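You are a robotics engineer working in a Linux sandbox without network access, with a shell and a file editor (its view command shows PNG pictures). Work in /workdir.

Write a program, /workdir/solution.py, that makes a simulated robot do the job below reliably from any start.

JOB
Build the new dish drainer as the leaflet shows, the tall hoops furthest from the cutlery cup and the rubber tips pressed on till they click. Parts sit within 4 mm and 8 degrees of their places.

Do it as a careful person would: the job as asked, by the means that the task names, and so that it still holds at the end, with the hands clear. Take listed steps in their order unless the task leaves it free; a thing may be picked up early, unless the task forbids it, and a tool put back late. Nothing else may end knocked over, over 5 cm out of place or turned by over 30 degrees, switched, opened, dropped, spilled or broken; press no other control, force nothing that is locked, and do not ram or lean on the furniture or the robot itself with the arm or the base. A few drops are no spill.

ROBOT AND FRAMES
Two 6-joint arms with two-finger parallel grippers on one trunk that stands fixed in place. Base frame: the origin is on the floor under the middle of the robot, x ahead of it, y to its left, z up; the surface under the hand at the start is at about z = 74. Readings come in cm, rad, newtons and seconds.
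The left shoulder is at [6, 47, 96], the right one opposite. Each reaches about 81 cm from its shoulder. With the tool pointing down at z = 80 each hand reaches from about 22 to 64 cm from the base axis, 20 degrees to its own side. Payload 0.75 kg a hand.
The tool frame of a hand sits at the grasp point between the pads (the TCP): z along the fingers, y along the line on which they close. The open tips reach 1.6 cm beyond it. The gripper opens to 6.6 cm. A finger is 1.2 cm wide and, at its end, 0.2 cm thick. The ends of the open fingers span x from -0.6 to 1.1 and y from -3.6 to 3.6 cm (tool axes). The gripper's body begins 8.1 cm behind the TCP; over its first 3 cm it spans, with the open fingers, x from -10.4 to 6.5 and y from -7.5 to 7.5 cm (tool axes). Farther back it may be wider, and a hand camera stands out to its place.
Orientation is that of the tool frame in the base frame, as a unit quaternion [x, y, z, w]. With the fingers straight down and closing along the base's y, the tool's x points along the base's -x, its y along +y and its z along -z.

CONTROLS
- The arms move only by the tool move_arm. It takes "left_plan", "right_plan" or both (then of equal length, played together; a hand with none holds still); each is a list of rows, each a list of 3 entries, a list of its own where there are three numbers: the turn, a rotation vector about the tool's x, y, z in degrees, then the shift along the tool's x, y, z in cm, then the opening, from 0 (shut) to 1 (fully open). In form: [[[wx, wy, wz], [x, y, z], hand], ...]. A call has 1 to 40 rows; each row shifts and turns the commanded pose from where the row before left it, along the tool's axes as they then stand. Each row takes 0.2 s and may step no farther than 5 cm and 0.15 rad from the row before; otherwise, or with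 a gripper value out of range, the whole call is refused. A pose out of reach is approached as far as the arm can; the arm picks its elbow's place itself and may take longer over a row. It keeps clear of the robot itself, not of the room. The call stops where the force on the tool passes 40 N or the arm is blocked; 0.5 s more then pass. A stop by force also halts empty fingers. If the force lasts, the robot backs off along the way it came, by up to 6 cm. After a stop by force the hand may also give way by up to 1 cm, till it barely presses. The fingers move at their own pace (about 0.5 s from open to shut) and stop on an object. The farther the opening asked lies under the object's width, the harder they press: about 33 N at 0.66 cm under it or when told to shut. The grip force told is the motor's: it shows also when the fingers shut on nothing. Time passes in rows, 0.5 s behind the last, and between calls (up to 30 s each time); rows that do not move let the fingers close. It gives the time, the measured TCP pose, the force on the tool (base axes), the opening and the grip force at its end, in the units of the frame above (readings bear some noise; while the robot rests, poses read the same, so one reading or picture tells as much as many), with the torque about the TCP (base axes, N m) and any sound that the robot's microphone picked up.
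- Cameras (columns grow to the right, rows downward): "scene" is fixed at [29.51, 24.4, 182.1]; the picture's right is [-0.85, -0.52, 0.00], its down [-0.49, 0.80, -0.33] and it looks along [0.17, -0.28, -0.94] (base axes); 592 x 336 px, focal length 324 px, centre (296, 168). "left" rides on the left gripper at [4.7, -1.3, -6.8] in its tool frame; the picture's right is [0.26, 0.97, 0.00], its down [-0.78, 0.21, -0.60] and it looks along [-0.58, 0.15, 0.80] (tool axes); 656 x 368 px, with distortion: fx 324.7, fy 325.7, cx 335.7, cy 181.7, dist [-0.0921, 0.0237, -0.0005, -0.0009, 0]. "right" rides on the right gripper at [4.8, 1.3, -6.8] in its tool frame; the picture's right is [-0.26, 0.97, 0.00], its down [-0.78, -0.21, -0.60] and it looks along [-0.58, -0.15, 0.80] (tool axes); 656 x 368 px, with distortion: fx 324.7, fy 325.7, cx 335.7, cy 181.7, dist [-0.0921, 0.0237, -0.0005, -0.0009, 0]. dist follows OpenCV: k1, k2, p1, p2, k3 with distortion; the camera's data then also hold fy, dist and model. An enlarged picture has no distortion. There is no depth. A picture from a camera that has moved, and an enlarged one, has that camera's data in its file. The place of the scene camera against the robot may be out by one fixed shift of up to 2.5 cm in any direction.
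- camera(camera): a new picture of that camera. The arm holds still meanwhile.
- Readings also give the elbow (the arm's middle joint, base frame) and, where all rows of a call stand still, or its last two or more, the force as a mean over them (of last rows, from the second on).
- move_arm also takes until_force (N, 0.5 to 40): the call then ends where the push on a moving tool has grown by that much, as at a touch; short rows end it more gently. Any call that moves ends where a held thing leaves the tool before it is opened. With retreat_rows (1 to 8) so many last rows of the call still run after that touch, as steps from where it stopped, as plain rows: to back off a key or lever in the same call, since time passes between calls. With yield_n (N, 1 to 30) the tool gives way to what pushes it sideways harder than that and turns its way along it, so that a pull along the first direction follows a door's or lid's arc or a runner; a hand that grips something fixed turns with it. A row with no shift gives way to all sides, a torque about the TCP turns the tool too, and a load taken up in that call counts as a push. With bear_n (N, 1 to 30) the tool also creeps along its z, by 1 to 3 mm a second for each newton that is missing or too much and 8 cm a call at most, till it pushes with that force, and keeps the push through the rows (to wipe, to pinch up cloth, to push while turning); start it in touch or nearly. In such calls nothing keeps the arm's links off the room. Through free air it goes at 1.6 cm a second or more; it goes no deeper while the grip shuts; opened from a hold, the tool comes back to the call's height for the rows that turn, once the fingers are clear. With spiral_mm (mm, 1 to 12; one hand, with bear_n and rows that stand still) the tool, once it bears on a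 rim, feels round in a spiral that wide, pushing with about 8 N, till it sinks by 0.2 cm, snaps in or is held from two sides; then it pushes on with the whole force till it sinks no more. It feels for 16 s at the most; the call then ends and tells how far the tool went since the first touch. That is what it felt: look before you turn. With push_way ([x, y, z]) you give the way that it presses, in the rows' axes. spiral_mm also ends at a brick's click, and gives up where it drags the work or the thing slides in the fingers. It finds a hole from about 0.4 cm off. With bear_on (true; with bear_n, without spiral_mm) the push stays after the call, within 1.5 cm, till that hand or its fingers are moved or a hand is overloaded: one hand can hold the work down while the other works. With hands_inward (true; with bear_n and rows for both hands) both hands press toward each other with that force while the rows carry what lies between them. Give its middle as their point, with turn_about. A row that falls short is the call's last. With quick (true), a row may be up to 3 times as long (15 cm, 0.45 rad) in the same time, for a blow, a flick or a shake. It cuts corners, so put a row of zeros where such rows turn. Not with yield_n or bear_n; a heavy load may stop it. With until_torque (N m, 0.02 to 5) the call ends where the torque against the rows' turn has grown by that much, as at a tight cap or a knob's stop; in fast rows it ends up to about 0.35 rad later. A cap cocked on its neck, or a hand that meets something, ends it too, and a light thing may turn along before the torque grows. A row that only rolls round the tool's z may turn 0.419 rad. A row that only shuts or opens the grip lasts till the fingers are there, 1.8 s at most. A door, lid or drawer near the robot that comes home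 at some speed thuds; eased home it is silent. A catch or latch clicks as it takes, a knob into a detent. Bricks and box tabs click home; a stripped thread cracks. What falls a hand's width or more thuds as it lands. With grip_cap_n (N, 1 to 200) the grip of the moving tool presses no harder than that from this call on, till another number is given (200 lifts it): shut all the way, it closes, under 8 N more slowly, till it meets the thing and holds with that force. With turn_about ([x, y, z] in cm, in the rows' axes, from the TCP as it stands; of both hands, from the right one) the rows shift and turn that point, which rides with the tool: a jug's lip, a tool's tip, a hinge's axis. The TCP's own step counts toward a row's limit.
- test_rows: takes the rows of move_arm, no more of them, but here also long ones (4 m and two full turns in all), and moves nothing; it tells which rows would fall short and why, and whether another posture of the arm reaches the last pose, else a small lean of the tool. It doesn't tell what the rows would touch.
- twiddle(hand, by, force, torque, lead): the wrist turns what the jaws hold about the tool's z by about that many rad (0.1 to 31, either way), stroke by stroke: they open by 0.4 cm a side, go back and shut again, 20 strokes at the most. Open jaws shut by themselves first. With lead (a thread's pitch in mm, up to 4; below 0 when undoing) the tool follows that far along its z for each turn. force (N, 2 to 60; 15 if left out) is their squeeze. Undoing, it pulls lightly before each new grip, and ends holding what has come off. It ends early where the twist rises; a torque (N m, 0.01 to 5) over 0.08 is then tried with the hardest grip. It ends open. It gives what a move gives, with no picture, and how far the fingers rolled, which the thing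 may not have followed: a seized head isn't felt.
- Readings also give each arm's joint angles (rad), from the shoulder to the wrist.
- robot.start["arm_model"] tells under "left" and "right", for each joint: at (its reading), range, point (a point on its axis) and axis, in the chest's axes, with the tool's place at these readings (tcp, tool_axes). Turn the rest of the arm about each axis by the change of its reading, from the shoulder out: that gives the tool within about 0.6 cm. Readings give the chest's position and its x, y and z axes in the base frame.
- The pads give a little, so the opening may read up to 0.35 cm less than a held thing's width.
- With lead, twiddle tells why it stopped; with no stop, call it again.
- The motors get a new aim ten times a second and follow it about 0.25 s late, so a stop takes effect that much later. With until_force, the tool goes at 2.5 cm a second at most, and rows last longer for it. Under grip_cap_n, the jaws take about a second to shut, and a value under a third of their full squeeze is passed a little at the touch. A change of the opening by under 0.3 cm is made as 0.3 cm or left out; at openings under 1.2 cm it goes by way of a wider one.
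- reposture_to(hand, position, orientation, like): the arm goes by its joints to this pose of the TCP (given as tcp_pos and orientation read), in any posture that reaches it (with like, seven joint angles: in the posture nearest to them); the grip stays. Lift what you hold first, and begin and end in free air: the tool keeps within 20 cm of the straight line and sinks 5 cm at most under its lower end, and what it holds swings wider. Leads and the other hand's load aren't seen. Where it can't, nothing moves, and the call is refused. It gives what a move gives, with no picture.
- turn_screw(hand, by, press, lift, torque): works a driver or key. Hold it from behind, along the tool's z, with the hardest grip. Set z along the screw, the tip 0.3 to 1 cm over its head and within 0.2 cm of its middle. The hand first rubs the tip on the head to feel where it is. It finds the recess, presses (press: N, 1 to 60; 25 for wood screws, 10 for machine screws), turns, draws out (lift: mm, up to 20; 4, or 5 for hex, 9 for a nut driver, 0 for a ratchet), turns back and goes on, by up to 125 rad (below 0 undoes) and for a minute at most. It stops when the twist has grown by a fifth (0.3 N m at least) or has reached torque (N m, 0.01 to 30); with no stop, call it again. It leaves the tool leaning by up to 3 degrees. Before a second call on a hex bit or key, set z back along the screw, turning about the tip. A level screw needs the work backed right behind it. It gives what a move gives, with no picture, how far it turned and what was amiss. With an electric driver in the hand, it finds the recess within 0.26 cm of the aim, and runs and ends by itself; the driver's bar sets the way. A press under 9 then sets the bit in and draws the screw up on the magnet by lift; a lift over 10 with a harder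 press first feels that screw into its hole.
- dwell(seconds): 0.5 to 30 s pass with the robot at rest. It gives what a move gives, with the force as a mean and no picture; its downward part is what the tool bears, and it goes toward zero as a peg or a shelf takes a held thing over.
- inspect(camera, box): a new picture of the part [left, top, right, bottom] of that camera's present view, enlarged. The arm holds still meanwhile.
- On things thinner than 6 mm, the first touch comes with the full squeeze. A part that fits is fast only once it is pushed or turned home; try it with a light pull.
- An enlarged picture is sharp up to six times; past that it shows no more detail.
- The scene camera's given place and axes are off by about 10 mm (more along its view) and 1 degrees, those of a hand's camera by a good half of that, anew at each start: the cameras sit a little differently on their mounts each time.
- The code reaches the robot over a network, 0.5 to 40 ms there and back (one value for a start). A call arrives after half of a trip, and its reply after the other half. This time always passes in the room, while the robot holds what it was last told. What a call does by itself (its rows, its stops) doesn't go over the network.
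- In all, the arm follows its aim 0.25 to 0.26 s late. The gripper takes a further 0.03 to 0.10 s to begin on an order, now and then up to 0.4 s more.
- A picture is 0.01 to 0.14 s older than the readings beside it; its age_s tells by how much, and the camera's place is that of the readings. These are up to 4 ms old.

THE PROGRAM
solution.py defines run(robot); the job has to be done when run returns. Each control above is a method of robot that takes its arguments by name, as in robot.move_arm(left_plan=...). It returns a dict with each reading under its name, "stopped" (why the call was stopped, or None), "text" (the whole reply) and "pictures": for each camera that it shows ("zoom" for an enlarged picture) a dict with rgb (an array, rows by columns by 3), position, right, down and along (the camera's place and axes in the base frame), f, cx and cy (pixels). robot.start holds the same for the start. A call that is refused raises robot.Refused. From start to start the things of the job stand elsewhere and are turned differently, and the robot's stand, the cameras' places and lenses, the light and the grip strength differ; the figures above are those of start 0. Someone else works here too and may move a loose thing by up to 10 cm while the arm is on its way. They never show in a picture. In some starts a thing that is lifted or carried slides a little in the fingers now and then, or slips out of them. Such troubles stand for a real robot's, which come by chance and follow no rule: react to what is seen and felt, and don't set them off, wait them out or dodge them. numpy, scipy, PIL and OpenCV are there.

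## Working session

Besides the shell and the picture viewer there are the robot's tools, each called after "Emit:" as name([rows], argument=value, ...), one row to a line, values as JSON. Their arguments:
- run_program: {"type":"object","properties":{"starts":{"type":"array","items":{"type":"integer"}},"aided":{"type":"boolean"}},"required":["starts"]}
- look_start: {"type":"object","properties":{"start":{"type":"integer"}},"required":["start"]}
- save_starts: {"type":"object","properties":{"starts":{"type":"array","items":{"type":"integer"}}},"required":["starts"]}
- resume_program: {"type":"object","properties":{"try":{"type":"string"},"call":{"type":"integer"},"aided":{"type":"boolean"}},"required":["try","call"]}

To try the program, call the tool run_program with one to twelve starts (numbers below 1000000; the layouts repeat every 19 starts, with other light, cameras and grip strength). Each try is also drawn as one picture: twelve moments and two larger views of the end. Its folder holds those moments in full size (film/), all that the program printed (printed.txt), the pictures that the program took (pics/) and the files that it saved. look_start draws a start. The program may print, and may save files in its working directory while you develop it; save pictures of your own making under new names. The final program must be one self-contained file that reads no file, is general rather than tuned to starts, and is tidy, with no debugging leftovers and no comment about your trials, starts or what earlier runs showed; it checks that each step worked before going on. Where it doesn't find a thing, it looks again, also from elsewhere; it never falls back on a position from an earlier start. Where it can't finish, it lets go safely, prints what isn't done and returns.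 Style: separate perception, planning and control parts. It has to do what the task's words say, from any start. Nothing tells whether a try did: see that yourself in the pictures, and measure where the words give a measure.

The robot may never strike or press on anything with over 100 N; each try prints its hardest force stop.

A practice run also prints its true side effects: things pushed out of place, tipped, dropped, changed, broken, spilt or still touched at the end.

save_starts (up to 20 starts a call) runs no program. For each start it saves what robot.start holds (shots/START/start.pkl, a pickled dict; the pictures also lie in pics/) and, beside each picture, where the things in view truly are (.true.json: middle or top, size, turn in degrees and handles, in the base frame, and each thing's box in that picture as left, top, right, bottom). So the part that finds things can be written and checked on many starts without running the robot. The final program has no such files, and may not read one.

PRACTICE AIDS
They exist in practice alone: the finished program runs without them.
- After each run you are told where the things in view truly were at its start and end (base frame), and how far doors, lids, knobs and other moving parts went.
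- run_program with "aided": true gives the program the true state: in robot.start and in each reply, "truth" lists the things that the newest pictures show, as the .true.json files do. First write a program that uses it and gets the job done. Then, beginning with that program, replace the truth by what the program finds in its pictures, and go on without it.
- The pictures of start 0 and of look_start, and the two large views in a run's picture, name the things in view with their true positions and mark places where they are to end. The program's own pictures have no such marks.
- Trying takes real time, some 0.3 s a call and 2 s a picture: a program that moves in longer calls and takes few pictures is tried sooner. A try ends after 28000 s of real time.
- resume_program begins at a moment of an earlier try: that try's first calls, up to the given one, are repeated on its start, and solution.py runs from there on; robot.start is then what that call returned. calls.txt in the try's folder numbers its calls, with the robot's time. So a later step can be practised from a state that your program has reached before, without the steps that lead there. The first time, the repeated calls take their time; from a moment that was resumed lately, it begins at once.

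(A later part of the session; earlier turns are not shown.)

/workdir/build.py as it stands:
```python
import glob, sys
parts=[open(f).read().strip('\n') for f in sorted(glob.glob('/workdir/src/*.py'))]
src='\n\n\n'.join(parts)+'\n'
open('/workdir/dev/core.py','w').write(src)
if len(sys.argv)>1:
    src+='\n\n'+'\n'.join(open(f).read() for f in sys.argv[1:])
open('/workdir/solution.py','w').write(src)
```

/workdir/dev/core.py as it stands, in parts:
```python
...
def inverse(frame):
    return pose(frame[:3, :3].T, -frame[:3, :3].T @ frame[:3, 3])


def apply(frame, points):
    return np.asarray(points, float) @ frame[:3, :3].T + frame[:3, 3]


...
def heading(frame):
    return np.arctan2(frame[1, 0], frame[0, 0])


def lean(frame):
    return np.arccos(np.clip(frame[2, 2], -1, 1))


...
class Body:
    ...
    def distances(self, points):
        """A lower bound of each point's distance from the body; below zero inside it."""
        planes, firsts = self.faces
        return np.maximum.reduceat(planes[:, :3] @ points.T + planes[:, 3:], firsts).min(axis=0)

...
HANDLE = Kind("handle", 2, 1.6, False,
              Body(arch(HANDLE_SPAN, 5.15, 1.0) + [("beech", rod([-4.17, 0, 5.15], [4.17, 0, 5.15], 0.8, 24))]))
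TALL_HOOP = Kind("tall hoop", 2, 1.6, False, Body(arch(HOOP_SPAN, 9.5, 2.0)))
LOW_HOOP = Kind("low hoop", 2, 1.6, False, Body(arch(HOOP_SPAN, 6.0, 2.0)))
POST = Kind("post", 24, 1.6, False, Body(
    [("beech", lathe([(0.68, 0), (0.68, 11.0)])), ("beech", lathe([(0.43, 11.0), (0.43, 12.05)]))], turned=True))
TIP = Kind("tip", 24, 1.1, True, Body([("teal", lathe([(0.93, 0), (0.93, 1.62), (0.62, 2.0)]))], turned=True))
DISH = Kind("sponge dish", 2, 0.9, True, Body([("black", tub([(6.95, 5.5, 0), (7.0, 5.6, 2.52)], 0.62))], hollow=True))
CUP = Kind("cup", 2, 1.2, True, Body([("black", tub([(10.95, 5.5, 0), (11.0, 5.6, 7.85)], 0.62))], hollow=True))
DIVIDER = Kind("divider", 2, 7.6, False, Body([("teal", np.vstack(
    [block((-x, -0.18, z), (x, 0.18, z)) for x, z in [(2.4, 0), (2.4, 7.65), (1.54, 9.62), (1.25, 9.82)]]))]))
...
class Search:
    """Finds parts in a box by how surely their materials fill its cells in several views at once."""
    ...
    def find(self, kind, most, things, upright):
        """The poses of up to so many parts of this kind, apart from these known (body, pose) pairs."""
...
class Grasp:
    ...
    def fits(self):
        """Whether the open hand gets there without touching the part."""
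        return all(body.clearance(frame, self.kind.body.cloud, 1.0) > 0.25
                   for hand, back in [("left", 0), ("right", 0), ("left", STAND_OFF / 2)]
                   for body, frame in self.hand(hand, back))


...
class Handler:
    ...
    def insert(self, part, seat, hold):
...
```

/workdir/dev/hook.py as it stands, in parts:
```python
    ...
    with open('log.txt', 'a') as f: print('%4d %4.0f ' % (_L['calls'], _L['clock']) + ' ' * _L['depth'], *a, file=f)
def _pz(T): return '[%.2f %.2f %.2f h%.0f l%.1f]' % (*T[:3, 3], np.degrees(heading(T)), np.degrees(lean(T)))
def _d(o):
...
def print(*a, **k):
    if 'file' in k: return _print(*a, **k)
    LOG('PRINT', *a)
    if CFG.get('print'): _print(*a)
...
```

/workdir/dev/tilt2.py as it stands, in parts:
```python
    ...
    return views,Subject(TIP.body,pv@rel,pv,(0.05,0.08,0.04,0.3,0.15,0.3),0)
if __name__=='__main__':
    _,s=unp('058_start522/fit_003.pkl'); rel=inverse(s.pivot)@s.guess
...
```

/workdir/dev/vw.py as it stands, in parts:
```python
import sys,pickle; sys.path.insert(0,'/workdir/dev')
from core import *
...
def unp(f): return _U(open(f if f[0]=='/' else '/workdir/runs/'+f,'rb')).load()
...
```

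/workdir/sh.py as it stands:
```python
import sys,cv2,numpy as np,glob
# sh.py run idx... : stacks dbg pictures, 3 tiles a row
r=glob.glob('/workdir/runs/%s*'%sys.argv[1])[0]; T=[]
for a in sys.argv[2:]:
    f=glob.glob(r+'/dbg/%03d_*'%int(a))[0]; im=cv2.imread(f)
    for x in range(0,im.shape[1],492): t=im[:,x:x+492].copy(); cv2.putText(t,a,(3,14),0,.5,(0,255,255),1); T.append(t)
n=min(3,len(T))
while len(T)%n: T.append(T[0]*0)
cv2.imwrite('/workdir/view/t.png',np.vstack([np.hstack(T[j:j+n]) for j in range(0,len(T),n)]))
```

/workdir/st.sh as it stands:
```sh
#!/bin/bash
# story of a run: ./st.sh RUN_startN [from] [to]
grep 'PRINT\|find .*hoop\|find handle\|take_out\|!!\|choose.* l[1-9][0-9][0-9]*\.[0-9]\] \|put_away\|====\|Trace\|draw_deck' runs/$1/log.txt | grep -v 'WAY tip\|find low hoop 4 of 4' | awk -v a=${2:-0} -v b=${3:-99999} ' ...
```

```bash
cd /workdir && cat src/44_fit.py && sed -n 1,81p src/15_body.py
```

```text
# ======================================================================================
# Perception: fitting a body's outline to pictures
# ======================================================================================
def hulls(view, body, frame):
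    """For each piece: its corners on the outline, as points and as pixels."""
    points = apply(frame, body.corners)
    pixels = view.project(points).astype(np.float32)
    for span in body.spans:
        order = cv2.convexHull(pixels[span], returnPoints=False)[:, 0] + span.start
        yield points[order], pixels[order]


def covered(view, things):
    """The view with pictures of the depth and the material of its blockers and of these (body, pose) pairs."""
    shapes = []
    for body, frame in [*view.blockers, *things]:
        local = apply(inverse(view.pose) @ frame, body.corners)
        if local[:, 2].max() < 1:
            continue
        pixels = view.project(np.c_[local[:, :2], np.maximum(local[:, 2], 0.5)], np.eye(4))
        if np.all(pixels.max(axis=0) > 0) and np.all(pixels.min(axis=0) < view.size):
            pixels, firsts = pixels.round().astype(np.int32), [span.start for span in body.spans]
            depths = np.add.reduceat(local[:, 2], firsts) / np.diff([*firsts, len(local)])
            shapes += [(depth, MATERIALS.index(material), pixels[span])
                       for depth, span, material in zip(depths, body.spans, body.materials) if depth > 0]
    view.cover = np.empty((*view.size[::-1], 2), np.float32)
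    cv2.rectangle(view.cover, (0, 0), view.size.tolist(), (1e3, -1), cv2.FILLED)
    for depth, material, pixels in sorted(shapes, key=lambda shape: -shape[0]):
        cv2.fillConvexPoly(view.cover, cv2.convexHull(pixels), (float(depth), material))
    return view


def lookup(image, pixels):
    column, row = np.moveaxis(np.clip(pixels.round().astype(int), 0, np.subtract(image.shape[1::-1], 1)), -1, 0)
    return image[row, column]


# A body that is sought around guess. Spread tells how far it may be turned and shifted in the axes of pivot.
# Nothing of it shows below floor. Tilts are turns about the pivot's y by which it may also have got from guess.
Subject = collections.namedtuple("Subject", "body guess pivot spread floor tilts", defaults=[()])


class Outline:
    """The part of a body's outline that shows in one view."""

    def __init__(self, view, body, frame, floor):
        self.view, spacing = view, min(0.3, body.size / 20)
        points, normals, kinds, mask = [], [], [], np.zeros(view.size[::-1], np.uint8)
        for material, (corners, pixels) in zip(body.materials, hulls(view, body, frame)):
            cv2.fillConvexPoly(mask, (pixels * 16).astype(np.int32), 1, shift=4)
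            corners, sides = np.vstack([corners, corners[:1]]), np.roll(pixels, -1, axis=0) - pixels
            way = np.r_[0, np.cumsum(np.linalg.norm(np.diff(corners, axis=0), axis=1))]
            at = np.arange(spacing / 2, way[-1], spacing)
            points.append(np.column_stack([np.interp(at, way, column) for column in corners.T]))
            normals.append(unit(sides[np.searchsorted(way, at) - 1] @ [[0, -1], [1, 0]]))
            kinds += [MATERIALS.index(material)] * len(at)
        points, normals, kinds = np.vstack(points), np.vstack(normals), np.array(kinds, int)
        pixels, depth = view.project(points), np.maximum(view.depth(points), 1)
        across = normals * (view.focal[0] / depth)[:, None]
        keep = view.inside(pixels, 2) & (points[:, 2] > floor) & (depth > 3)
        keep &= lookup(mask, pixels + normals * 1.5 + across * 0.05) == 0
        for offset in (0.12, 0.3) if body is HOLES else (-0.15, 0.0, 0.15, 0.3):
            near, material = lookup(view.cover, pixels + across * offset).T
            keep &= (near > depth + 0.5) & (material != kinds) & (material != MATERIALS.index("robot"))
        self.points, self.normals, self.across = points[keep], normals[keep], across[keep]
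        self.pixels, self.kinds = pixels[keep], kinds[keep]
        self.coarseness = np.maximum(depth[keep] / view.focal[0] / 0.07, 1)

    def tones(self, offsets):
        """The picture's tones on lines across the outline."""
        tones = np.zeros((len(self.kinds), len(offsets)), np.float32)
        for kind in set(self.kinds):
            chosen = self.kinds == kind
            lines = self.pixels[chosen, None] + self.across[chosen, None] * offsets[:, None]
            tones[chosen] = sample(self.view.tone(MATERIALS[kind]), lines)
        return tones

    def slopes(self, pivot):
        """How far each outline point moves outward as the body turns and shifts in the axes of pivot."""
        rays = self.view.pose[:3, :2] @ self.normals.T
        sight = unit(self.points - self.view.pose[:3, 3])
        along = self.view.pose[:3, 2]
        outward = (rays.T - along * (np.sum(rays.T * sight, axis=1) / (sight @ along))[:, None]) @ pivot[:3, :3]
        return np.c_[np.cross(apply(inverse(pivot), self.points), outward), outward]


def edge_strength(tones, width):
    """From 0 to 1: how clearly the tone falls outward over this many steps."""
    fall = -ndimage.gaussian_filter1d(tones, width, axis=1, order=1, mode="nearest") * width * 2.5
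    return np.tanh(np.maximum(fall, 0))


def doubt(subject, covariance):
    """The standard deviation of a subject's marks, given that of its turn and shift."""
    arms = apply(inverse(subject.pivot) @ subject.guess, subject.body.marks)
    slopes = np.concatenate([np.cross(np.eye(3), arms[:, None]), np.broadcast_to(np.eye(3), (8, 3, 3))], axis=1)
    slopes = slopes @ subject.pivot[:3, :3].T * [1, 1, 0.6]
    return np.sqrt(np.einsum("nik,ij,njk", slopes, covariance, slopes) / 8)


class Fit:
    """The pose of a subject that best explains some covered views. Quality is the share of its outline that was met."""

    STEP, FEWEST = 0.025, 12

    def __init__(self, views, subject):
        self.views, self.subject, self.spread = views, subject, np.asarray(subject.spread, float)
        self.step, self.count, self.quality, self.doubt = np.zeros(6), 0, 0.0, np.inf
        if self._search() and self._refine(0.2) and self._refine(0.1):
            self._refine(0.06)

    @property
    def pose(self):
        return nudged(self.subject.pivot, self.step) @ inverse(self.subject.pivot) @ self.subject.guess

    @property
    def evenness(self):
        """From 0 to 1: how evenly the outline is met all round. The edge of some other thing meets one side only."""
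        met = np.split(self.matched, np.cumsum([len(outline.points) for outline in self.outlines])[:-1])
        bias = sum(np.linalg.norm(outline.normals[hits].sum(axis=0)) for outline, hits in zip(self.outlines, met))
        return 1 - bias / self.matched.sum()

    def _measure(self, reach):
        subject, offsets = self.subject, np.arange(-round(reach / self.STEP), round(reach / self.STEP) + 1) * self.STEP
        self.outlines = [Outline(view, subject.body, self.pose, subject.floor) for view in self.views]
        self.count = sum(len(outline.points) for outline in self.outlines)
        pivot = shifted(subject.pivot, subject.pivot[:3, :3] @ self.step[3:])
        return (offsets, np.vstack([outline.tones(offsets) for outline in self.outlines]),
                np.vstack([outline.slopes(pivot) for outline in self.outlines]))

    def _search(self):
        """Tries many poses, closer and closer round the best."""
        subject = self.subject
        size = np.linalg.norm(apply(inverse(subject.pivot) @ subject.guess, subject.body.corners), axis=1).max()
        _, tones, slopes = self._measure(min(0.4 + 2.5 * (self.spread[:3].max() * size + self.spread[3:].max()), 3.5))
        if self.count < self.FEWEST:
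            return False
        chosen = np.unique(np.linspace(0, self.count - 1, 220).astype(int))
        tones, slopes = tones[chosen], (slopes[chosen] * self.spread / self.STEP).astype(np.float32)
        random, last = np.random.default_rng(0), tones.shape[1] - 1
        tries = random.normal(size=(2000, 6)) * random.uniform(0.2, 1.3, (2000, 1))
        for width in (8, 6, 4, 3, 2):
            strength = edge_strength(tones, width)
            places = np.clip((tries.astype(np.float32) @ slopes.T + (last + 1) / 2).astype(np.int32), 0, last)
            score = strength[np.arange(len(chosen)), places].mean(axis=1) - 0.004 * np.sum(tries ** 2, axis=1)
            best = tries[np.argsort(-score)[:25]]
            stride = np.linalg.cholesky(np.linalg.inv(slopes.T @ slopes / len(slopes) / width ** 2 + np.eye(6)))
            tries = np.vstack([best, np.repeat(best, 28, axis=0) + random.normal(size=(700, 6)) @ stride.T * 0.45])
        self.step = best[0] * self.spread
        return True

    def _refine(self, window):
        """Moves the outline onto the nearest edges within this distance."""
        offsets, tones, slopes = self._measure(window + 0.3)
        if self.count < self.FEWEST:
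            self.quality = 0.0
            return False
        fall = -ndimage.gaussian_filter1d(tones, 1.6, axis=1, order=1, mode="nearest") * 4
        peak = np.argmax(np.tanh(fall) * np.exp(-0.5 * (offsets / window) ** 2), axis=1)
        edges = offsets[peak]
        for _ in range(3):
            share = np.maximum(fall, 1e-6) ** 2 * np.exp(-0.5 * ((offsets - edges[:, None]) / 0.06) ** 2)
            edges = share @ offsets / share.sum(axis=1)
        coarseness = np.concatenate([outline.coarseness for outline in self.outlines])
        strength = np.tanh(np.maximum(fall[np.arange(self.count), peak], 0) * 2 * coarseness)
        rows, change = np.c_[slopes, np.ones(self.count)], np.zeros(7)
        prior = np.diag(1 / np.r_[self.spread, 0.04] ** 2)
        for scale in (window, window / 2, 0.04, 0.04):
            weight = (strength / (1 + ((edges - rows @ change) / scale / coarseness) ** 2) / 0.08 / coarseness) ** 2
            covariance = np.linalg.inv(rows.T * weight @ rows + prior)
            change = covariance @ (rows.T * weight @ edges - prior @ np.r_[self.step, 0])
        self.step = np.r_[rotation_vector(rotation(change[:3]) @ rotation(self.step[:3])), self.step[3:] + change[3:6]]
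        inner, outer = (tones[np.arange(self.count), np.clip(peak + step, 0, len(offsets) - 1)] for step in (-8, 8))
        self.matched = (abs(edges - rows @ change) < 0.08 * coarseness) & (strength > 0.45) & (inner - outer > 0.15)
        self.quality = self.matched.sum() / sum(SHOWING[outline.kinds].sum() for outline in self.outlines)
        self.doubt = doubt(self.subject, covariance[:6, :6])
        return True
def block(low, high):
    return np.array(list(itertools.product(*zip(low, high))), float)


def lathe(profile, sides=24):
    """The corners of a round piece about z with these (radius, height) pairs."""
    angles = np.arange(sides) * 2 * np.pi / sides
    return np.array([[r * np.cos(a), r * np.sin(a), z] for r, z in profile for a in angles])


def rod(start, end, radius, sides=12):
    along = np.subtract(end, start)
    return apply(pose(axes(along, Y), start), lathe([(radius, 0), (radius, np.linalg.norm(along))], sides))


def tub(levels, corner):
    """The corners of a piece with round upright edges and these (length, width, height) levels."""
    ring = lathe([(corner, 0)], 16) @ rot_z(np.pi / 16).T
    return np.vstack([ring + np.sign(ring) * [length / 2 - corner, width / 2 - corner, 0] + [0, 0, z]
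                      for length, width, z in levels])


class Body:
    """A rigid thing made of convex pieces, each given by its material and its corners.

    Its marks are the points by which its pose is judged: the corners of its box, or the ends of its axis.
    """

    def __init__(self, pieces, spacing=0.4, hollow=False, turned=False):
        self.materials = [material for material, _ in pieces]
        self.pieces = [corners for _, corners in pieces]
        self.corners = np.vstack(self.pieces)
        ends = np.cumsum([len(corners) for corners in self.pieces])
        self.spans = [slice(end - len(corners), end) for end, corners in zip(ends, self.pieces)]
        self.low, self.high = self.corners.min(axis=0), self.corners.max(axis=0)
        self.middle, self.box = (self.low + self.high) / 2, block(self.low, self.high)
        self.marks = self.box * Z if turned else self.box
        self.feet, self.size = self.marks[::2], np.linalg.norm(self.high - self.low)
        self.spacing, self.hollow = spacing, hollow

    def faces(self):
        """The planes of all pieces, and the index at which each piece's planes begin."""
        planes = [np.unique(ConvexHull(corners).equations.round(4), axis=0) for corners in self.pieces]
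        return np.vstack(planes), np.cumsum([0] + [len(group) for group in planes[:-1]])

    def cloud(self):
        """Points spread over the surface."""
        points = []
        for corners in self.pieces:
            hull = ConvexHull(corners)
            for (a, b, c), plane in zip(corners[hull.simplices], hull.equations):
                if not (self.hollow and plane[2] > 0.9):
                    count = int(max(np.linalg.norm([b - a, c - a, c - b], axis=1)) / self.spacing * 1.5) + 1
                    i, j = np.nonzero(np.add.outer(np.arange(count + 1), np.arange(count + 1)) <= count)
                    points.append(a + np.outer(i / count, b - a) + np.outer(j / count, c - a))
        points = np.vstack(points)
        return points[np.unique(np.floor(points / self.spacing), axis=0, return_index=True)[1]]

    def core(self):
        """For each material, some points spread through the inside."""
        points = np.random.default_rng(0).uniform(self.low, self.high, (12000, 3))
        planes, firsts = self.faces
        depths = np.maximum.reduceat(planes[:, :3] @ points.T + planes[:, 3:], firsts)
        inside = depths.min(axis=0) < -0.12
        points, materials = points[inside], np.array(self.materials)[depths.argmin(axis=0)[inside]]
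        chosen = np.sort(np.unique(np.floor((points - self.low) / 0.9), axis=0, return_index=True)[1])[:48]
        return {material: points[chosen][materials[chosen] == material] for material in set(materials[chosen])}

    def distances(self, points):
        """A lower bound of each point's distance from the body; below zero inside it."""
        planes, firsts = self.faces
        return np.maximum.reduceat(planes[:, :3] @ points.T + planes[:, 3:], firsts).min(axis=0)

    def clearance(self, frame, points, enough):
        """How far these points stay from the body at this pose, up to enough."""
        local = (points - frame[:3, 3]) @ frame[:3, :3]
        local = local[np.all(abs(local - self.middle) < self.high - self.middle + enough, axis=1)]
        return self.distances(local).min(initial=enough)
```

```bash
cd /workdir && python3 build.py >/dev/null && cat > dev/sf.py <<'EOF'
"""sf.py RUN/search_NNN.pkl ... : the best fits of a saved search, and what find returns"""
import sys,time; sys.path.insert(0,'/workdir/dev')
from vw import *
def pz(T): return '[%.2f %.2f %.2f h%.0f l%.1f]' % (*T[:3, 3], np.degrees(heading(T)), np.degrees(lean(T)))
KINDS={k.name:k for k in (HANDLE,TALL_HOOP,LOW_HOOP,POST,TIP,DISH,CUP,DIVIDER)}
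def load_search(f):
    views,low,name,things=unp(f)
    return views,low,KINDS[name],things
if __name__=='__main__':
  for f in sys.argv[1:]:
    f,*r=f.split(':'); reach=float(r[0]) if r else 13
    views,low,kind,things=load_search(f)
    s=Search(views,low,low+[2*reach,2*reach,14],low[2]); fits=[]; f0=s._fit
    s._fit=lambda *a: fits.append(f0(*a)) or fits[-1]
    t=time.time(); r=s.find(kind,1,things,False)
    print(f,kind.name,low,'->',*map(pz,r),'%.0fs'%(time.time()-t))
    for ft in sorted(fits,key=lambda f:-f.quality)[:4]:
        core=apply(ft.pose,np.vstack(list(kind.body.core.values())))
        taken=np.any([o.distances(apply(inverse(fr),core))<0 for o,fr in things],axis=0)
        print('   ',pz(ft.pose),'q%.2f n%d d%.2f taken %.2f'%(ft.quality,ft.count,ft.doubt,taken.mean()),'lowest %.2f'%(apply(ft.pose,kind.body.corners)[:,2].min()-low[2]))
EOF
python3 dev/sf.py 063_start131/search_040.pkl 063_start131/search_041.pkl:17 063_start131/search_051.pkl:17 063_start131/search_061.pkl 063_start131/search_066.pkl:17; sed -n 200,212p runs/063_start131/log.txt | cut -c1-200
```

```text
063_start131/search_040.pkl low hoop [ 24.21 -19.75  73.97] -> 3s
    [37.30 -6.66 75.43 h177 l0.3] q0.99 n539 d0.05 taken 0.18 lowest 1.43
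    [37.30 -6.67 75.43 h177 l0.3] q0.99 n538 d0.05 taken 0.18 lowest 1.44
    [37.34 -6.69 75.42 h177 l0.7] q0.99 n545 d0.04 taken 0.18 lowest 1.39
    [37.34 -6.68 75.42 h-3 l0.7] q0.98 n544 d0.04 taken 0.18 lowest 1.39
063_start131/search_041.pkl low hoop [16.64  4.07 73.97] -> 4s
    [34.50 33.42 70.15 h173 l20.5] q0.56 n712 d0.07 taken 0.00 lowest -3.94
    [31.09 18.02 81.59 h173 l173.6] q0.53 n765 d0.09 taken 0.00 lowest 1.23
    [49.89 23.61 80.26 h67 l94.2] q0.49 n768 d0.08 taken 0.00 lowest 1.41
    [35.77 31.23 75.39 h84 l87.9] q0.47 n685 d0.08 taken 0.00 lowest 0.88
063_start131/search_051.pkl low hoop [18.96 22.37 73.97] -> [32.55 22.64 69.89 h173 l2.9] 3s
    [32.55 22.64 69.89 h173 l2.9] q0.60 n434 d0.11 taken 0.00 lowest -4.28
    [48.46 23.04 70.28 h-7 l19.8] q0.59 n457 d0.13 taken 0.00 lowest -3.94
    [35.22 23.62 79.26 h-125 l80.9] q0.59 n467 d0.12 taken 0.00 lowest 0.82
    [30.14 26.97 80.26 h91 l90.7] q0.51 n503 d0.11 taken 0.00 lowest 1.48
063_start131/search_061.pkl low hoop [19.43  9.74 73.97] -> 3s
    [34.18 27.09 75.58 h-97 l90.0] q0.48 n759 d0.06 taken 0.00 lowest 1.16
    [34.05 22.19 80.26 h71 l90.9] q0.45 n833 d0.06 taken 0.00 lowest 1.46
    [36.33 31.17 75.66 h-96 l90.4] q0.45 n738 d0.08 taken 0.00 lowest 1.27
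    [28.05 23.00 80.21 h73 l89.3] q0.43 n877 d0.06 taken 0.00 lowest 1.47
063_start131/search_066.pkl low hoop [ 16.19 -25.55  73.97] -> [37.72 -5.22 75.36 h175 l11.9] 4s
    [37.72 -5.22 75.36 h175 l11.9] q0.99 n432 d0.05 taken 0.00 lowest 1.29
    [37.75 -5.22 75.37 h175 l12.1] q0.99 n420 d0.06 taken 0.00 lowest 1.23
    [37.34 -1.60 78.92 h177 l6.5] q0.96 n242 d0.09 taken 0.09 lowest 4.57
    [37.08 -6.36 75.18 h-5 l4.7] q0.64 n273 d0.12 taken 0.18 lowest 0.82
 486  982   = in_hand low hoop[37.21 -6.84 81.85 h-4 l1.3] ->  
 486  982    PRINT DROP at [34.5 -6.7 88.7]
 489  986   X _lower injected drop 
 489  986  X insert injected drop 
 489  986  PRINT Looking again, as injected drop.
 489  986  > recover low hoop[37.25 -6.77 81.81 h-4 l1.1] False
 490  987   > find_anew low hoop[37.22 -6.82 81.77 h-4 l1.2]
 498  998     = measure right 0.80 1 ->  fit q0.85 n121 v1 d0.037 step [-0. -0.  0.] [ 0.04 -0.01 -0.01] 039_measure
 498  998    = deck right -> 0.04 
 498  998    > survey 
 510 1030     find low hoop 0 of 1 040_find
 522 1060     find low hoop 0 of 1 041_find
 534 1081     find low hoop 0 of 1 042_find
```

```bash
cd /workdir && cat src/74_inspector.py
```

```text
# ======================================================================================
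# Control: looking
# ======================================================================================
def resting(part):
    """The subject for a part that no hand holds."""
    frame, turn = part.pose, 0.04 if part.kind.turns == 2 else 1e-3
    hidden = part.kind.depth + 0.1 if part.placed and part.kind is not TIP else holder_height(part.kind)
    capped = part.kind is POST and any(other.carrier is part for other in part.world.parts)
    return Subject(part.body, frame, frame, (0.04, 0.04, turn, 0.15, 0.15, 1e-3 if capped else 0.3),
                   0 if fallen(frame) else frame[2, 3] + hidden)


class Inspector:
    """Moves the hands' cameras to good places and brings the world up to date from what they show."""

    GOOD, FAIR = 0.65, 0.4

    def __init__(self, world, mover):
        self.world, self.mover, self.sights = world, mover, Sights(world)
        self.losses = collections.Counter()

    def _snap(self, arm, subject=None):
        if subject:
            reach = subject.body.box + np.sign(subject.body.box - subject.body.middle)
            view = arm.camera.zoom(apply(subject.guess, reach), arm.q)
        else:
            view = arm.camera.whole()
        view.blockers = self.world.robot_in_view(arm, view.q)
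        return view

    def _free(self, arm):
        self.mover.withdraw(arm)
        arm.set_jaws(FULL_OPENING)

    def _visit(self, arm, ranked):
        """Goes to the best of these postures to which there is a way. Gives what is known after a look from there."""
        return next((known for q, known in ranked[:5] if self.mover.travel(arm, q)), None)

    def _sight_deck(self, calibration, arm, count):
        """Takes pictures till the arm has so many sightings of the deck. Tells whether they all fit together."""
        world = self.world
        for attempt in range(45):
            if calibration.count(arm.hand) >= count or calibration.misfits >= 3:
                break
            found = bool(calibration.sightings) and attempt % 8 < 7
            middle = calibration.deck[:3, 3] if found else np.array([46, 0, world.table])
            steepest, scatter = (1.0, 6) if found else (0.6, 3 + attempt / 2)
            postures = self.sights.around(arm, middle + [-2, 0, 2], (21, 35), steepest, 10, scatter)
            with contextlib.suppress(Trouble):
                if self._visit(arm, [(q, True) for q in itertools.islice(postures, 5)]):
                    if calibration.add(arm.camera.whole(), middle):
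                        world.table, world.deck = calibration.table, calibration.deck
        with contextlib.suppress(Trouble):
            self.mover.park(arm)
        return calibration.misfits < 3 and calibration.count(arm.hand) >= count / 2

    def calibrate(self):
        """Finds the deck, and fits both arms and their cameras to pictures of it. Begins anew if it gets moved."""
        world, earliest = self.world, []
        for _ in range(4):
            calibration = Calibration({hand: arm.camera for hand, arm in world.arms.items()})
            done = all(self._sight_deck(calibration, world.arms[hand], count)
                       for hand, count in [("left", 10), ("right", 16), ("left", 16)])
            earliest = earliest if len(earliest) > 2 else calibration.sightings[:3]
            if done:
                world.leaflet = calibration.deck_as_seen(earliest)
                return
        raise Trouble("the deck was not found")

    def seek(self, arms, low, high, count=6):
        """A search over this box, made of new pictures from these arms, or None if they cannot look there."""
        points = np.array(list(itertools.product(*np.linspace(0.9 * low + 0.1 * high, 0.1 * low + 0.9 * high, 5).T)))
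        known, views = np.zeros((len(points), 3, 3)), []
        for arm in arms:
            self._free(arm)
            for _ in range(count // len(arms)):
                after = self._visit(arm, self.sights.for_region(arm, points, known))
                if after is not None:
                    known = after
                    views.append(self._snap(arm))
        return Search(views, low, high, self.world.table) if len(views) > 1 else None

    def _fit(self, views, subject):
        """The fit round the subject's guess, sought more widely if it is poor. A tilted one has to be much better."""
        fit = Fit(views, subject)
        if fit.quality <= self.GOOD:
            wide = Fit(views, subject._replace(spread=np.multiply(subject.spread, 3.5)))
            fit = max(fit, Fit(views, subject._replace(guess=wide.pose)), key=lambda fit: fit.quality)
        turns = [subject.pivot @ pose(rot_y(tilt)) @ inverse(subject.pivot) for tilt in subject.tilts]
        tilted = [Fit(views, subject._replace(guess=turn @ subject.guess)) for turn in turns]
        return max([fit, *tilted], key=lambda other: other.quality + 0.1 * (other is fit))

    def measure(self, arm, subject, without, steepest=1.3, fewest=2, others=(), holder=None):
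        """The fit of a subject to new pictures from this arm and to the other views, or None if it does not show.
        If the subject rides on a holder, the fit is as if that had stayed where it is now."""
        still = holder and holder.tool
        self._free(arm)
        things, views, fit = self.world.things(without), [], None
        known = np.diag(1 / np.square(subject.spread))
        while len(views) < fewest + 2:
            known = self._visit(arm, self.sights.for_subject(arm, subject, things, known, steepest, not views))
            if known is None:
                break
            views.append(covered(self._snap(arm, subject), things))
            if holder:
                views[-1].pose = still @ inverse(holder.tool) @ views[-1].pose
            if len(views) >= fewest:
                fit = self._fit([*others, *views], subject)
                if fit.quality < self.GOOD and len(views) > fewest:
                    latest = self._fit([*others, *views[-fewest:]], subject)
                    fit = latest if latest.quality > fit.quality + 0.2 else fit
                if fit.quality > self.GOOD and fit.doubt < 0.07:
                    break
        return fit if fit and fit.quality > self.FAIR else None

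    def held(self, part, most_doubt):
        """Measures a held part with the other hand's camera. Tells whether it showed clearly enough.
        A tip is small enough to show in the holder's camera, too, and to turn far with little change of its outline."""
        arm, tool, own = part.holder, part.holder.tool, []
        subject = Subject(part.body, part.pose, backed(tool, -0.5), (0.05, 0.08, 0.04, 0.3, 0.15, 0.3), 0)
        if part.kind is TIP:
            own = [covered(self._snap(arm, subject), self.world.things([part]))]
            subject = subject._replace(tilts=np.outer([-1, 1], np.arange(0.2, 1.3, 0.2)).ravel())
        fit = self.measure(arm.partner, subject, [part], others=own, holder=arm)
        if clear := bool(fit) and fit.doubt < most_doubt:
            part.relative = inverse(tool) @ fit.pose
        return clear

    def in_hand(self, part):
        """Measures how a part sits in the fingers. Where it shows badly, it is held out for that and brought back."""
        arm, there = part.holder, part.holder.tool
        if not self.held(part, 0.12):
            self.mover.park(arm.partner)
            self.mover.withdraw(arm)
            self._visit(arm, [(q, True) for q in self.sights.held_out(arm)])
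            if not self.held(part, np.inf):
                raise Lost(part)
            self.mover.bring(arm, there)

    def at_rest(self, arm, part):
        """Measures a part that no hand holds. A loose one has to show well, since it may have been shifted along
        some of its edges; that is asked less strictly once searches have brought nothing better."""
        least = 0 if part.placed or part.kind is POST else 0.62 - 0.06 * self.losses[part.kind]
        fit = self.measure(arm, resting(part), [part])
        if not fit or fit.quality < least:
            self.losses[part.kind] += bool(fit)
            raise Lost(part)
        part.pose = fit.pose
        return fit

    def which_way_round(self, arm, part):
        """Looks closely at a post or a tip that may have tumbled, since from afar its two ends are much alike.
        In doubt, a tip is taken to stand upright."""
        fits, middle = [self.at_rest(arm, part)], 0.48 * part.body.high[2] * Z
        for turn in [part.pose[:3, :3] @ rot_x(np.pi)] + [np.eye(3)] * part.kind.stands:
            part.pose = pose(turn, apply(fits[0].pose, middle)) @ pose(None, -middle)
            fits.append(self._fit(fits[0].views, resting(part)))
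        part.pose = max(fits, key=lambda fit: fit.quality - 0.15 * fallen(fit.pose)).pose

    def near_hand(self, part):
        """Searches all round the fingers for a part that has swung in them. Tells whether it is there."""
        arm, reach = part.holder, part.body.size + 1
        search = self.seek([arm.partner], arm.tool[:3, 3] - reach, arm.tool[:3, 3] + reach, 4)
        for frame in search.find(part.kind, 1, self.world.things([part]), upright=False) if search else []:
            if part.body.clearance(frame, apply(arm.tool, np.outer([-1, 0, 1], Z)), 9) < 1:
                part.pose = frame
                return True
        return False

    def glance(self, arm, part):
        """Tells whether a part shows, from where the hand stands, as it should, and then corrects its pose a little."""
        subject = resting(part)._replace(pivot=backed(arm.tool, -STAND_OFF), spread=(0.02, 0.02, 0.03, 0.15, 0.2, 0.06))
        fit = Fit([covered(self._snap(arm), self.world.things([part]))], subject)
        if fit.quality > self.GOOD:
            part.pose = fit.pose
        return fit.quality > self.GOOD

    def overview(self, parts):
        """Looks over the deck, and gives those of these parts that do not show clearly where they should be."""
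        world, unclear = self.world, []
        corners = apply(world.deck, block((-17, -12, 1), (17, 12, 13)))
        views = []
        for arm in world.arms.values():
            search = self.seek([arm], corners.min(axis=0), corners.max(axis=0), 3)
            views += search.views if search else []
            self.mover.park(arm)
        for part in parts:
            fit = Fit([covered(view, world.things([part])) for view in views], resting(part)) if views else None
            if fit and fit.quality > self.GOOD and fit.doubt < 0.12:
                part.pose = fit.pose
            else:
                unclear.append(part)
        return unclear

    def _sockets(self, arm, fewest):
        """The deck's pose by the holes of its sockets, or None if they are not near their places."""
        deck = self.world.deck
        subject = Subject(HOLES, deck, deck, (1e-4, 1e-4, 0.008, 0.15, 0.15, 0.03), 0)
        fit = self.measure(arm, subject, [DECK], 0.8, fewest)
        return stay_pose([*fit.pose[:2, 3], heading(fit.pose)], self.world.table) if fit and fit.quality > 0.5 else None

    def _deck_anew(self, arm):
        """Searches for the deck by its holes and by the wires that stand in them."""
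        world = self.world
        wires = [apply(inverse(world.deck) @ part.pose, part.body.core["black"]) for part in world.parts
                 if part.placed and part.kind in (HANDLE, TALL_HOOP, LOW_HOOP)]
        corners = apply(world.deck, block((-22, -17, 0), (22, 17, 13)))
        surveyed, world.surveyed = world.surveyed, False
        try:
            search = self.seek([arm], corners.min(axis=0), corners.max(axis=0), 4)
        finally:
            world.surveyed = surveyed
        loose = [(part.body, part.pose) for part in world.parts if not part.placed]
        return search.stand(np.vstack([SOCKETS[:, :3], *wires]), world.deck, loose) if search else world.deck

    def deck(self, arm):
        """Checks where the deck stands, and finds it anew if it has been moved. Tells how far it has gone."""
        world, before = self.world, self.world.deck
        for attempt in range(5):
            found = self._sockets(arm, 3 if attempt else 1)
            if found is None:
                world.deck = self._deck_anew(arm)
                continue
            moved = np.linalg.norm(apply(found, HOLES.box) - apply(before, HOLES.box), axis=1).max()
            if moved < 0.15 or attempt:
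                world.deck = before if moved < 0.15 else found
                return moved
        raise Trouble("the deck was not found again")
```

```bash
cd /workdir && for n in 120 123 125 128; do echo == $n; grep -h "find .*_find" runs/063_start$n/log.txt | grep -v " 0 of " | cut -c1-150; done
```

```text
== 120
 357  724     find tall hoop 1 of 1 [49.62 6.44 75.04 h-177 l17.6] 025_find
 429  876     find tall hoop 2 of 3 [57.46 34.32 74.45 h-174 l0.4] [42.17 32.70 74.43 h-174 l4.1] 035_find
 541 1169     find tall hoop 1 of 1 [41.35 38.96 77.16 h-173 l38.7] 043_find
 642 1391     find tall hoop 1 of 2 [57.45 34.32 74.44 h6 l0.4] 058_find
 761 1669     find tall hoop 1 of 2 [57.44 34.35 74.44 h-174 l0.5] 073_find
 787 1745     find tall hoop 1 of 1 [48.93 19.20 81.15 h3 l66.2] 074_find
 946 2102    find tall hoop 1 of 1 [40.05 -1.88 95.05 h-10 l65.6] 090_find
 975 2170    find tall hoop 1 of 1 [40.09 -4.49 92.78 h38 l58.9] 093_find
== 123
 346  744     find tall hoop 1 of 1 [46.84 -24.65 76.45 h17 l85.2] 022_find
 792 1762     find low hoop 1 of 1 [59.65 27.14 70.07 h178 l13.9] 063_find
1132 2604     find low hoop 1 of 1 [59.23 23.92 69.92 h178 l3.5] 091_find
1240 2884     find low hoop 1 of 1 [44.18 28.16 69.92 h-2 l8.8] 105_find
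1598 3854   find low hoop 1 of 1 [44.00 19.87 69.88 h178 l5.8] 140_find
1640 3947     find low hoop 1 of 1 [43.54 24.10 69.84 h-2 l6.8] 144_find
1829 4416     find low hoop 1 of 1 [43.94 23.31 70.03 h178 l14.2] 165_find
2201 5374   find low hoop 1 of 1 [58.95 19.42 69.96 h-2 l5.6] 201_find
2269 5563     find low hoop 1 of 1 [56.12 7.24 78.49 h176 l135.8] 207_find
2484 6151     find low hoop 1 of 1 [59.54 23.27 69.98 h178 l9.7] 229_find
== 125
 312  626     find tall hoop 1 of 1 [51.99 1.87 75.77 h17 l89.8] 020_find
 953 2101   find tall hoop 1 of 1 [54.66 -43.33 71.95 h-179 l9.6] 077_find
== 128
 556 1147     find low hoop 1 of 1 [48.01 5.67 78.78 h8 l4.0] 040_find
 825 1602   find low hoop 1 of 1 [48.15 -2.87 78.96 h-171 l1.9] 060_find
 933 1830   find low hoop 1 of 1 [48.49 0.48 81.65 h-168 l173.9] 069_find
```

```bash
cd /workdir && python3 dev/sf.py 063_start128/search_040.pkl 063_start128/search_060.pkl 063_start128/search_069.pkl 063_start120/search_025.pkl; ./st.sh 063_start128 540 1000 | cut -c1-170 | head -50
```

```text
063_start128/search_040.pkl low hoop [ 21.84 -22.51  74.09] -> 3s
    [39.65 -14.27 80.27 h101 l153.5] q0.60 n732 d0.12 taken 0.00 lowest 0.25
    [39.10 -8.24 79.72 h-82 l154.4] q0.59 n879 d0.13 taken 0.00 lowest -0.08
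    [39.32 -10.10 79.79 h97 l154.5] q0.58 n863 d0.14 taken 0.00 lowest -0.03
    [39.59 -12.57 79.95 h-79 l153.5] q0.58 n802 d0.13 taken 0.00 lowest -0.09
063_start128/search_060.pkl low hoop [ 28.18 -21.84  74.09] -> [48.15 -2.88 78.95 h9 l2.0] 3s
    [48.15 -2.88 78.95 h9 l2.0] q0.92 n790 d0.03 taken 0.00 lowest 4.84
    [48.15 -2.88 78.91 h-171 l1.7] q0.92 n794 d0.03 taken 0.00 lowest 4.80
    [49.10 2.05 81.68 h-170 l173.8] q0.86 n458 d0.06 taken 0.00 lowest 1.32
    [50.51 2.36 80.26 h117 l92.7] q0.80 n469 d0.06 taken 0.00 lowest 1.27
063_start128/search_069.pkl low hoop [ 28.18 -21.84  74.09] -> [48.52 0.51 81.65 h-168 l173.7] 3s
    [48.52 0.51 81.65 h-168 l173.7] q0.95 n513 d0.05 taken 0.00 lowest 1.30
    [47.77 -4.41 78.93 h-169 l3.5] q0.93 n784 d0.04 taken 0.00 lowest 4.80
    [50.00 0.83 80.14 h100 l89.6] q0.80 n507 d0.05 taken 0.00 lowest 1.33
    [47.09 -0.05 80.17 h103 l90.0] q0.74 n485 d0.06 taken 0.00 lowest 1.33
063_start120/search_025.pkl tall hoop [36.65 -6.28 73.99] -> [49.62 6.44 75.04 h-177 l17.6] 3s
    [49.59 6.84 76.46 h-177 l18.3] q0.88 n398 d0.06 taken 0.16 lowest 2.38
    [49.60 6.43 75.22 h3 l18.5] q0.86 n402 d0.06 taken 0.16 lowest 1.12
    [49.62 6.44 75.04 h-177 l17.6] q0.84 n400 d0.06 taken 0.10 lowest 0.96
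    [49.57 9.35 75.53 h-177 l4.4] q0.79 n272 d0.11 taken 0.32 lowest 1.45
 544 1125 find low hoop 0 of 1 039_find
 556 1147 find low hoop 1 of 1 [48.01 5.67 78.78 h8 l4.0] 040_find
 584 1193 low hoop[41.23 -0.20 91.07 h10 l26.3] plan 2.9 r(-4.8,-0.0,3.3 p44 l0 c0.0) insert r(-4.8,-0.0,3.3 p44 l0 c1.4) 
 638 1262 PRINT the low hoop did not go in.
 657 1301 low hoop[53.73 -0.46 94.47 h91 l14.9] plan 3.6 l(4.8,-0.1,3.5 p44 l0 c0.0) insert l(4.8,-0.1,3.5 p44 l0 c2.1) 
 716 1389 PRINT the low hoop did not go in.
 735 1422 low hoop[42.29 -0.80 92.67 h146 l14.6] plan 1.0 r(0.1,-0.1,5.9 p30 l30 c0.0) insert r(0.1,-0.1,5.9 p30 l30 c0.1) 
 759 1453 PRINT the right hand has lost what it held.
 761 1456 !! move_arm None right hand out of reach, approached as far as the arm can: row 1 (row 1: the arm can't take that pose from this posture; short by 0.0 cm and 0.
 761 1456 PRINT the right arm fell short.
 788 1506 find low hoop 0 of 1 057_find
 800 1535 find low hoop 0 of 1 058_find
 813 1573 find low hoop 0 of 1 059_find
 825 1602 find low hoop 1 of 1 [48.15 -2.87 78.96 h-171 l1.9] 060_find
 854 1650 PRINT the right hand has lost what it held.
 856 1653 !! move_arm None right hand out of reach, approached as far as the arm can: row 1 (row 1: the arm can't take that pose from this posture; short by 0.0 cm and 0.
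 856 1653 PRINT the right arm fell short.
 897 1752 find low hoop 0 of 1 066_find
 909 1778 find low hoop 0 of 1 067_find
 921 1801 find low hoop 0 of 1 068_find
 933 1830 find low hoop 1 of 1 [48.49 0.48 81.65 h-168 l173.9] 069_find
 961 1901 low hoop[41.37 2.08 90.19 h80 l17.8] plan 1.6 r(-2.3,-0.1,6.5 p20 l14 c0.0) insert r(-2.3,-0.1,6.5 p20 l14 c0.7) 
 995 1976 PRINT the low hoop did not go in.
```

```bash
cd /workdir && python3 sh.py 063_start128 40 60 69; sed -n '/ 5[0-9][0-9] 1[01][0-9][0-9] /p' runs/063_start128/log.txt | cut -c1-170 | sed -n 1,45p
```

```text
 507 1034     find low hoop 0 of 1 036_find
 519 1059     find low hoop 0 of 1 037_find
 532 1096     find low hoop 0 of 1 038_find
 544 1125     find low hoop 0 of 1 039_find
 556 1147     find low hoop 1 of 1 [48.01 5.67 78.78 h8 l4.0] 040_find
 556 1147  = choose seat low hoop -> low hoop[48.01 5.67 78.78 h8 l4.0] plan 8.2 l(0.0,0.7,6.4 p59 l59 c2.2) pass r(-4.8,0.0,3.3 p45 l0 c1.5) 
 556 1147  > pick low hoop[48.01 5.67 78.78 h8 l4.0] l(0.0,0.7,6.4 p59 l59 c2.2)
 560 1160   = glance low hoop[48.03 5.50 79.07 h8 l4.1] -> True fit q0.93 n27 v1 d0.145 step [ 0.3 -0.1 -0.6] [-0.05 -0.31  0.01] 041_glance
 562 1161   = settle 0.10 -> 0.08 
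 565 1164   = settle 0.12 -> 0.12 
 566 1165   gripped left 0.44
 568 1169  = choose seat low hoop -> low hoop[48.08 5.49 88.36 h8 l3.7] plan 6.0 l(0.0,0.7,6.5 p60 l60 c0.0) pass r(-4.8,0.0,3.3 p45 l0 c1.5) 
 568 1169  > hand_over low hoop[48.08 5.49 88.36 h8 l3.7] r(-4.8,0.0,3.3 p45 l0 c1.5)
 573 1179    = measure right ->  fit q0.76 n160 v2 d0.056 step [0.3 0.4 0.3] [-0.05 -0.04 -0.11] 042_measure
 573 1179   = in_hand low hoop[41.27 -0.23 91.00 h10 l26.3] ->  
 578 1186   = settle 0.10 -> 0.09 
 581 1190   = settle 0.12 -> 0.05 
 582 1191   gripped right 0.44
 584 1193  = choose seat low hoop -> low hoop[41.23 -0.20 91.07 h10 l26.3] plan 2.9 r(-4.8,-0.0,3.3 p44 l0 c0.0) insert r(-4.8,-0.0,3.3 p44 l0 c1.4) 
 584 1193  > insert low hoop[41.23 -0.20 91.07 h10 l26.3] seat low hoop r(-4.8,-0.0,3.3 p44 l0 c1.4)
 585 1196   = park left ->  
```

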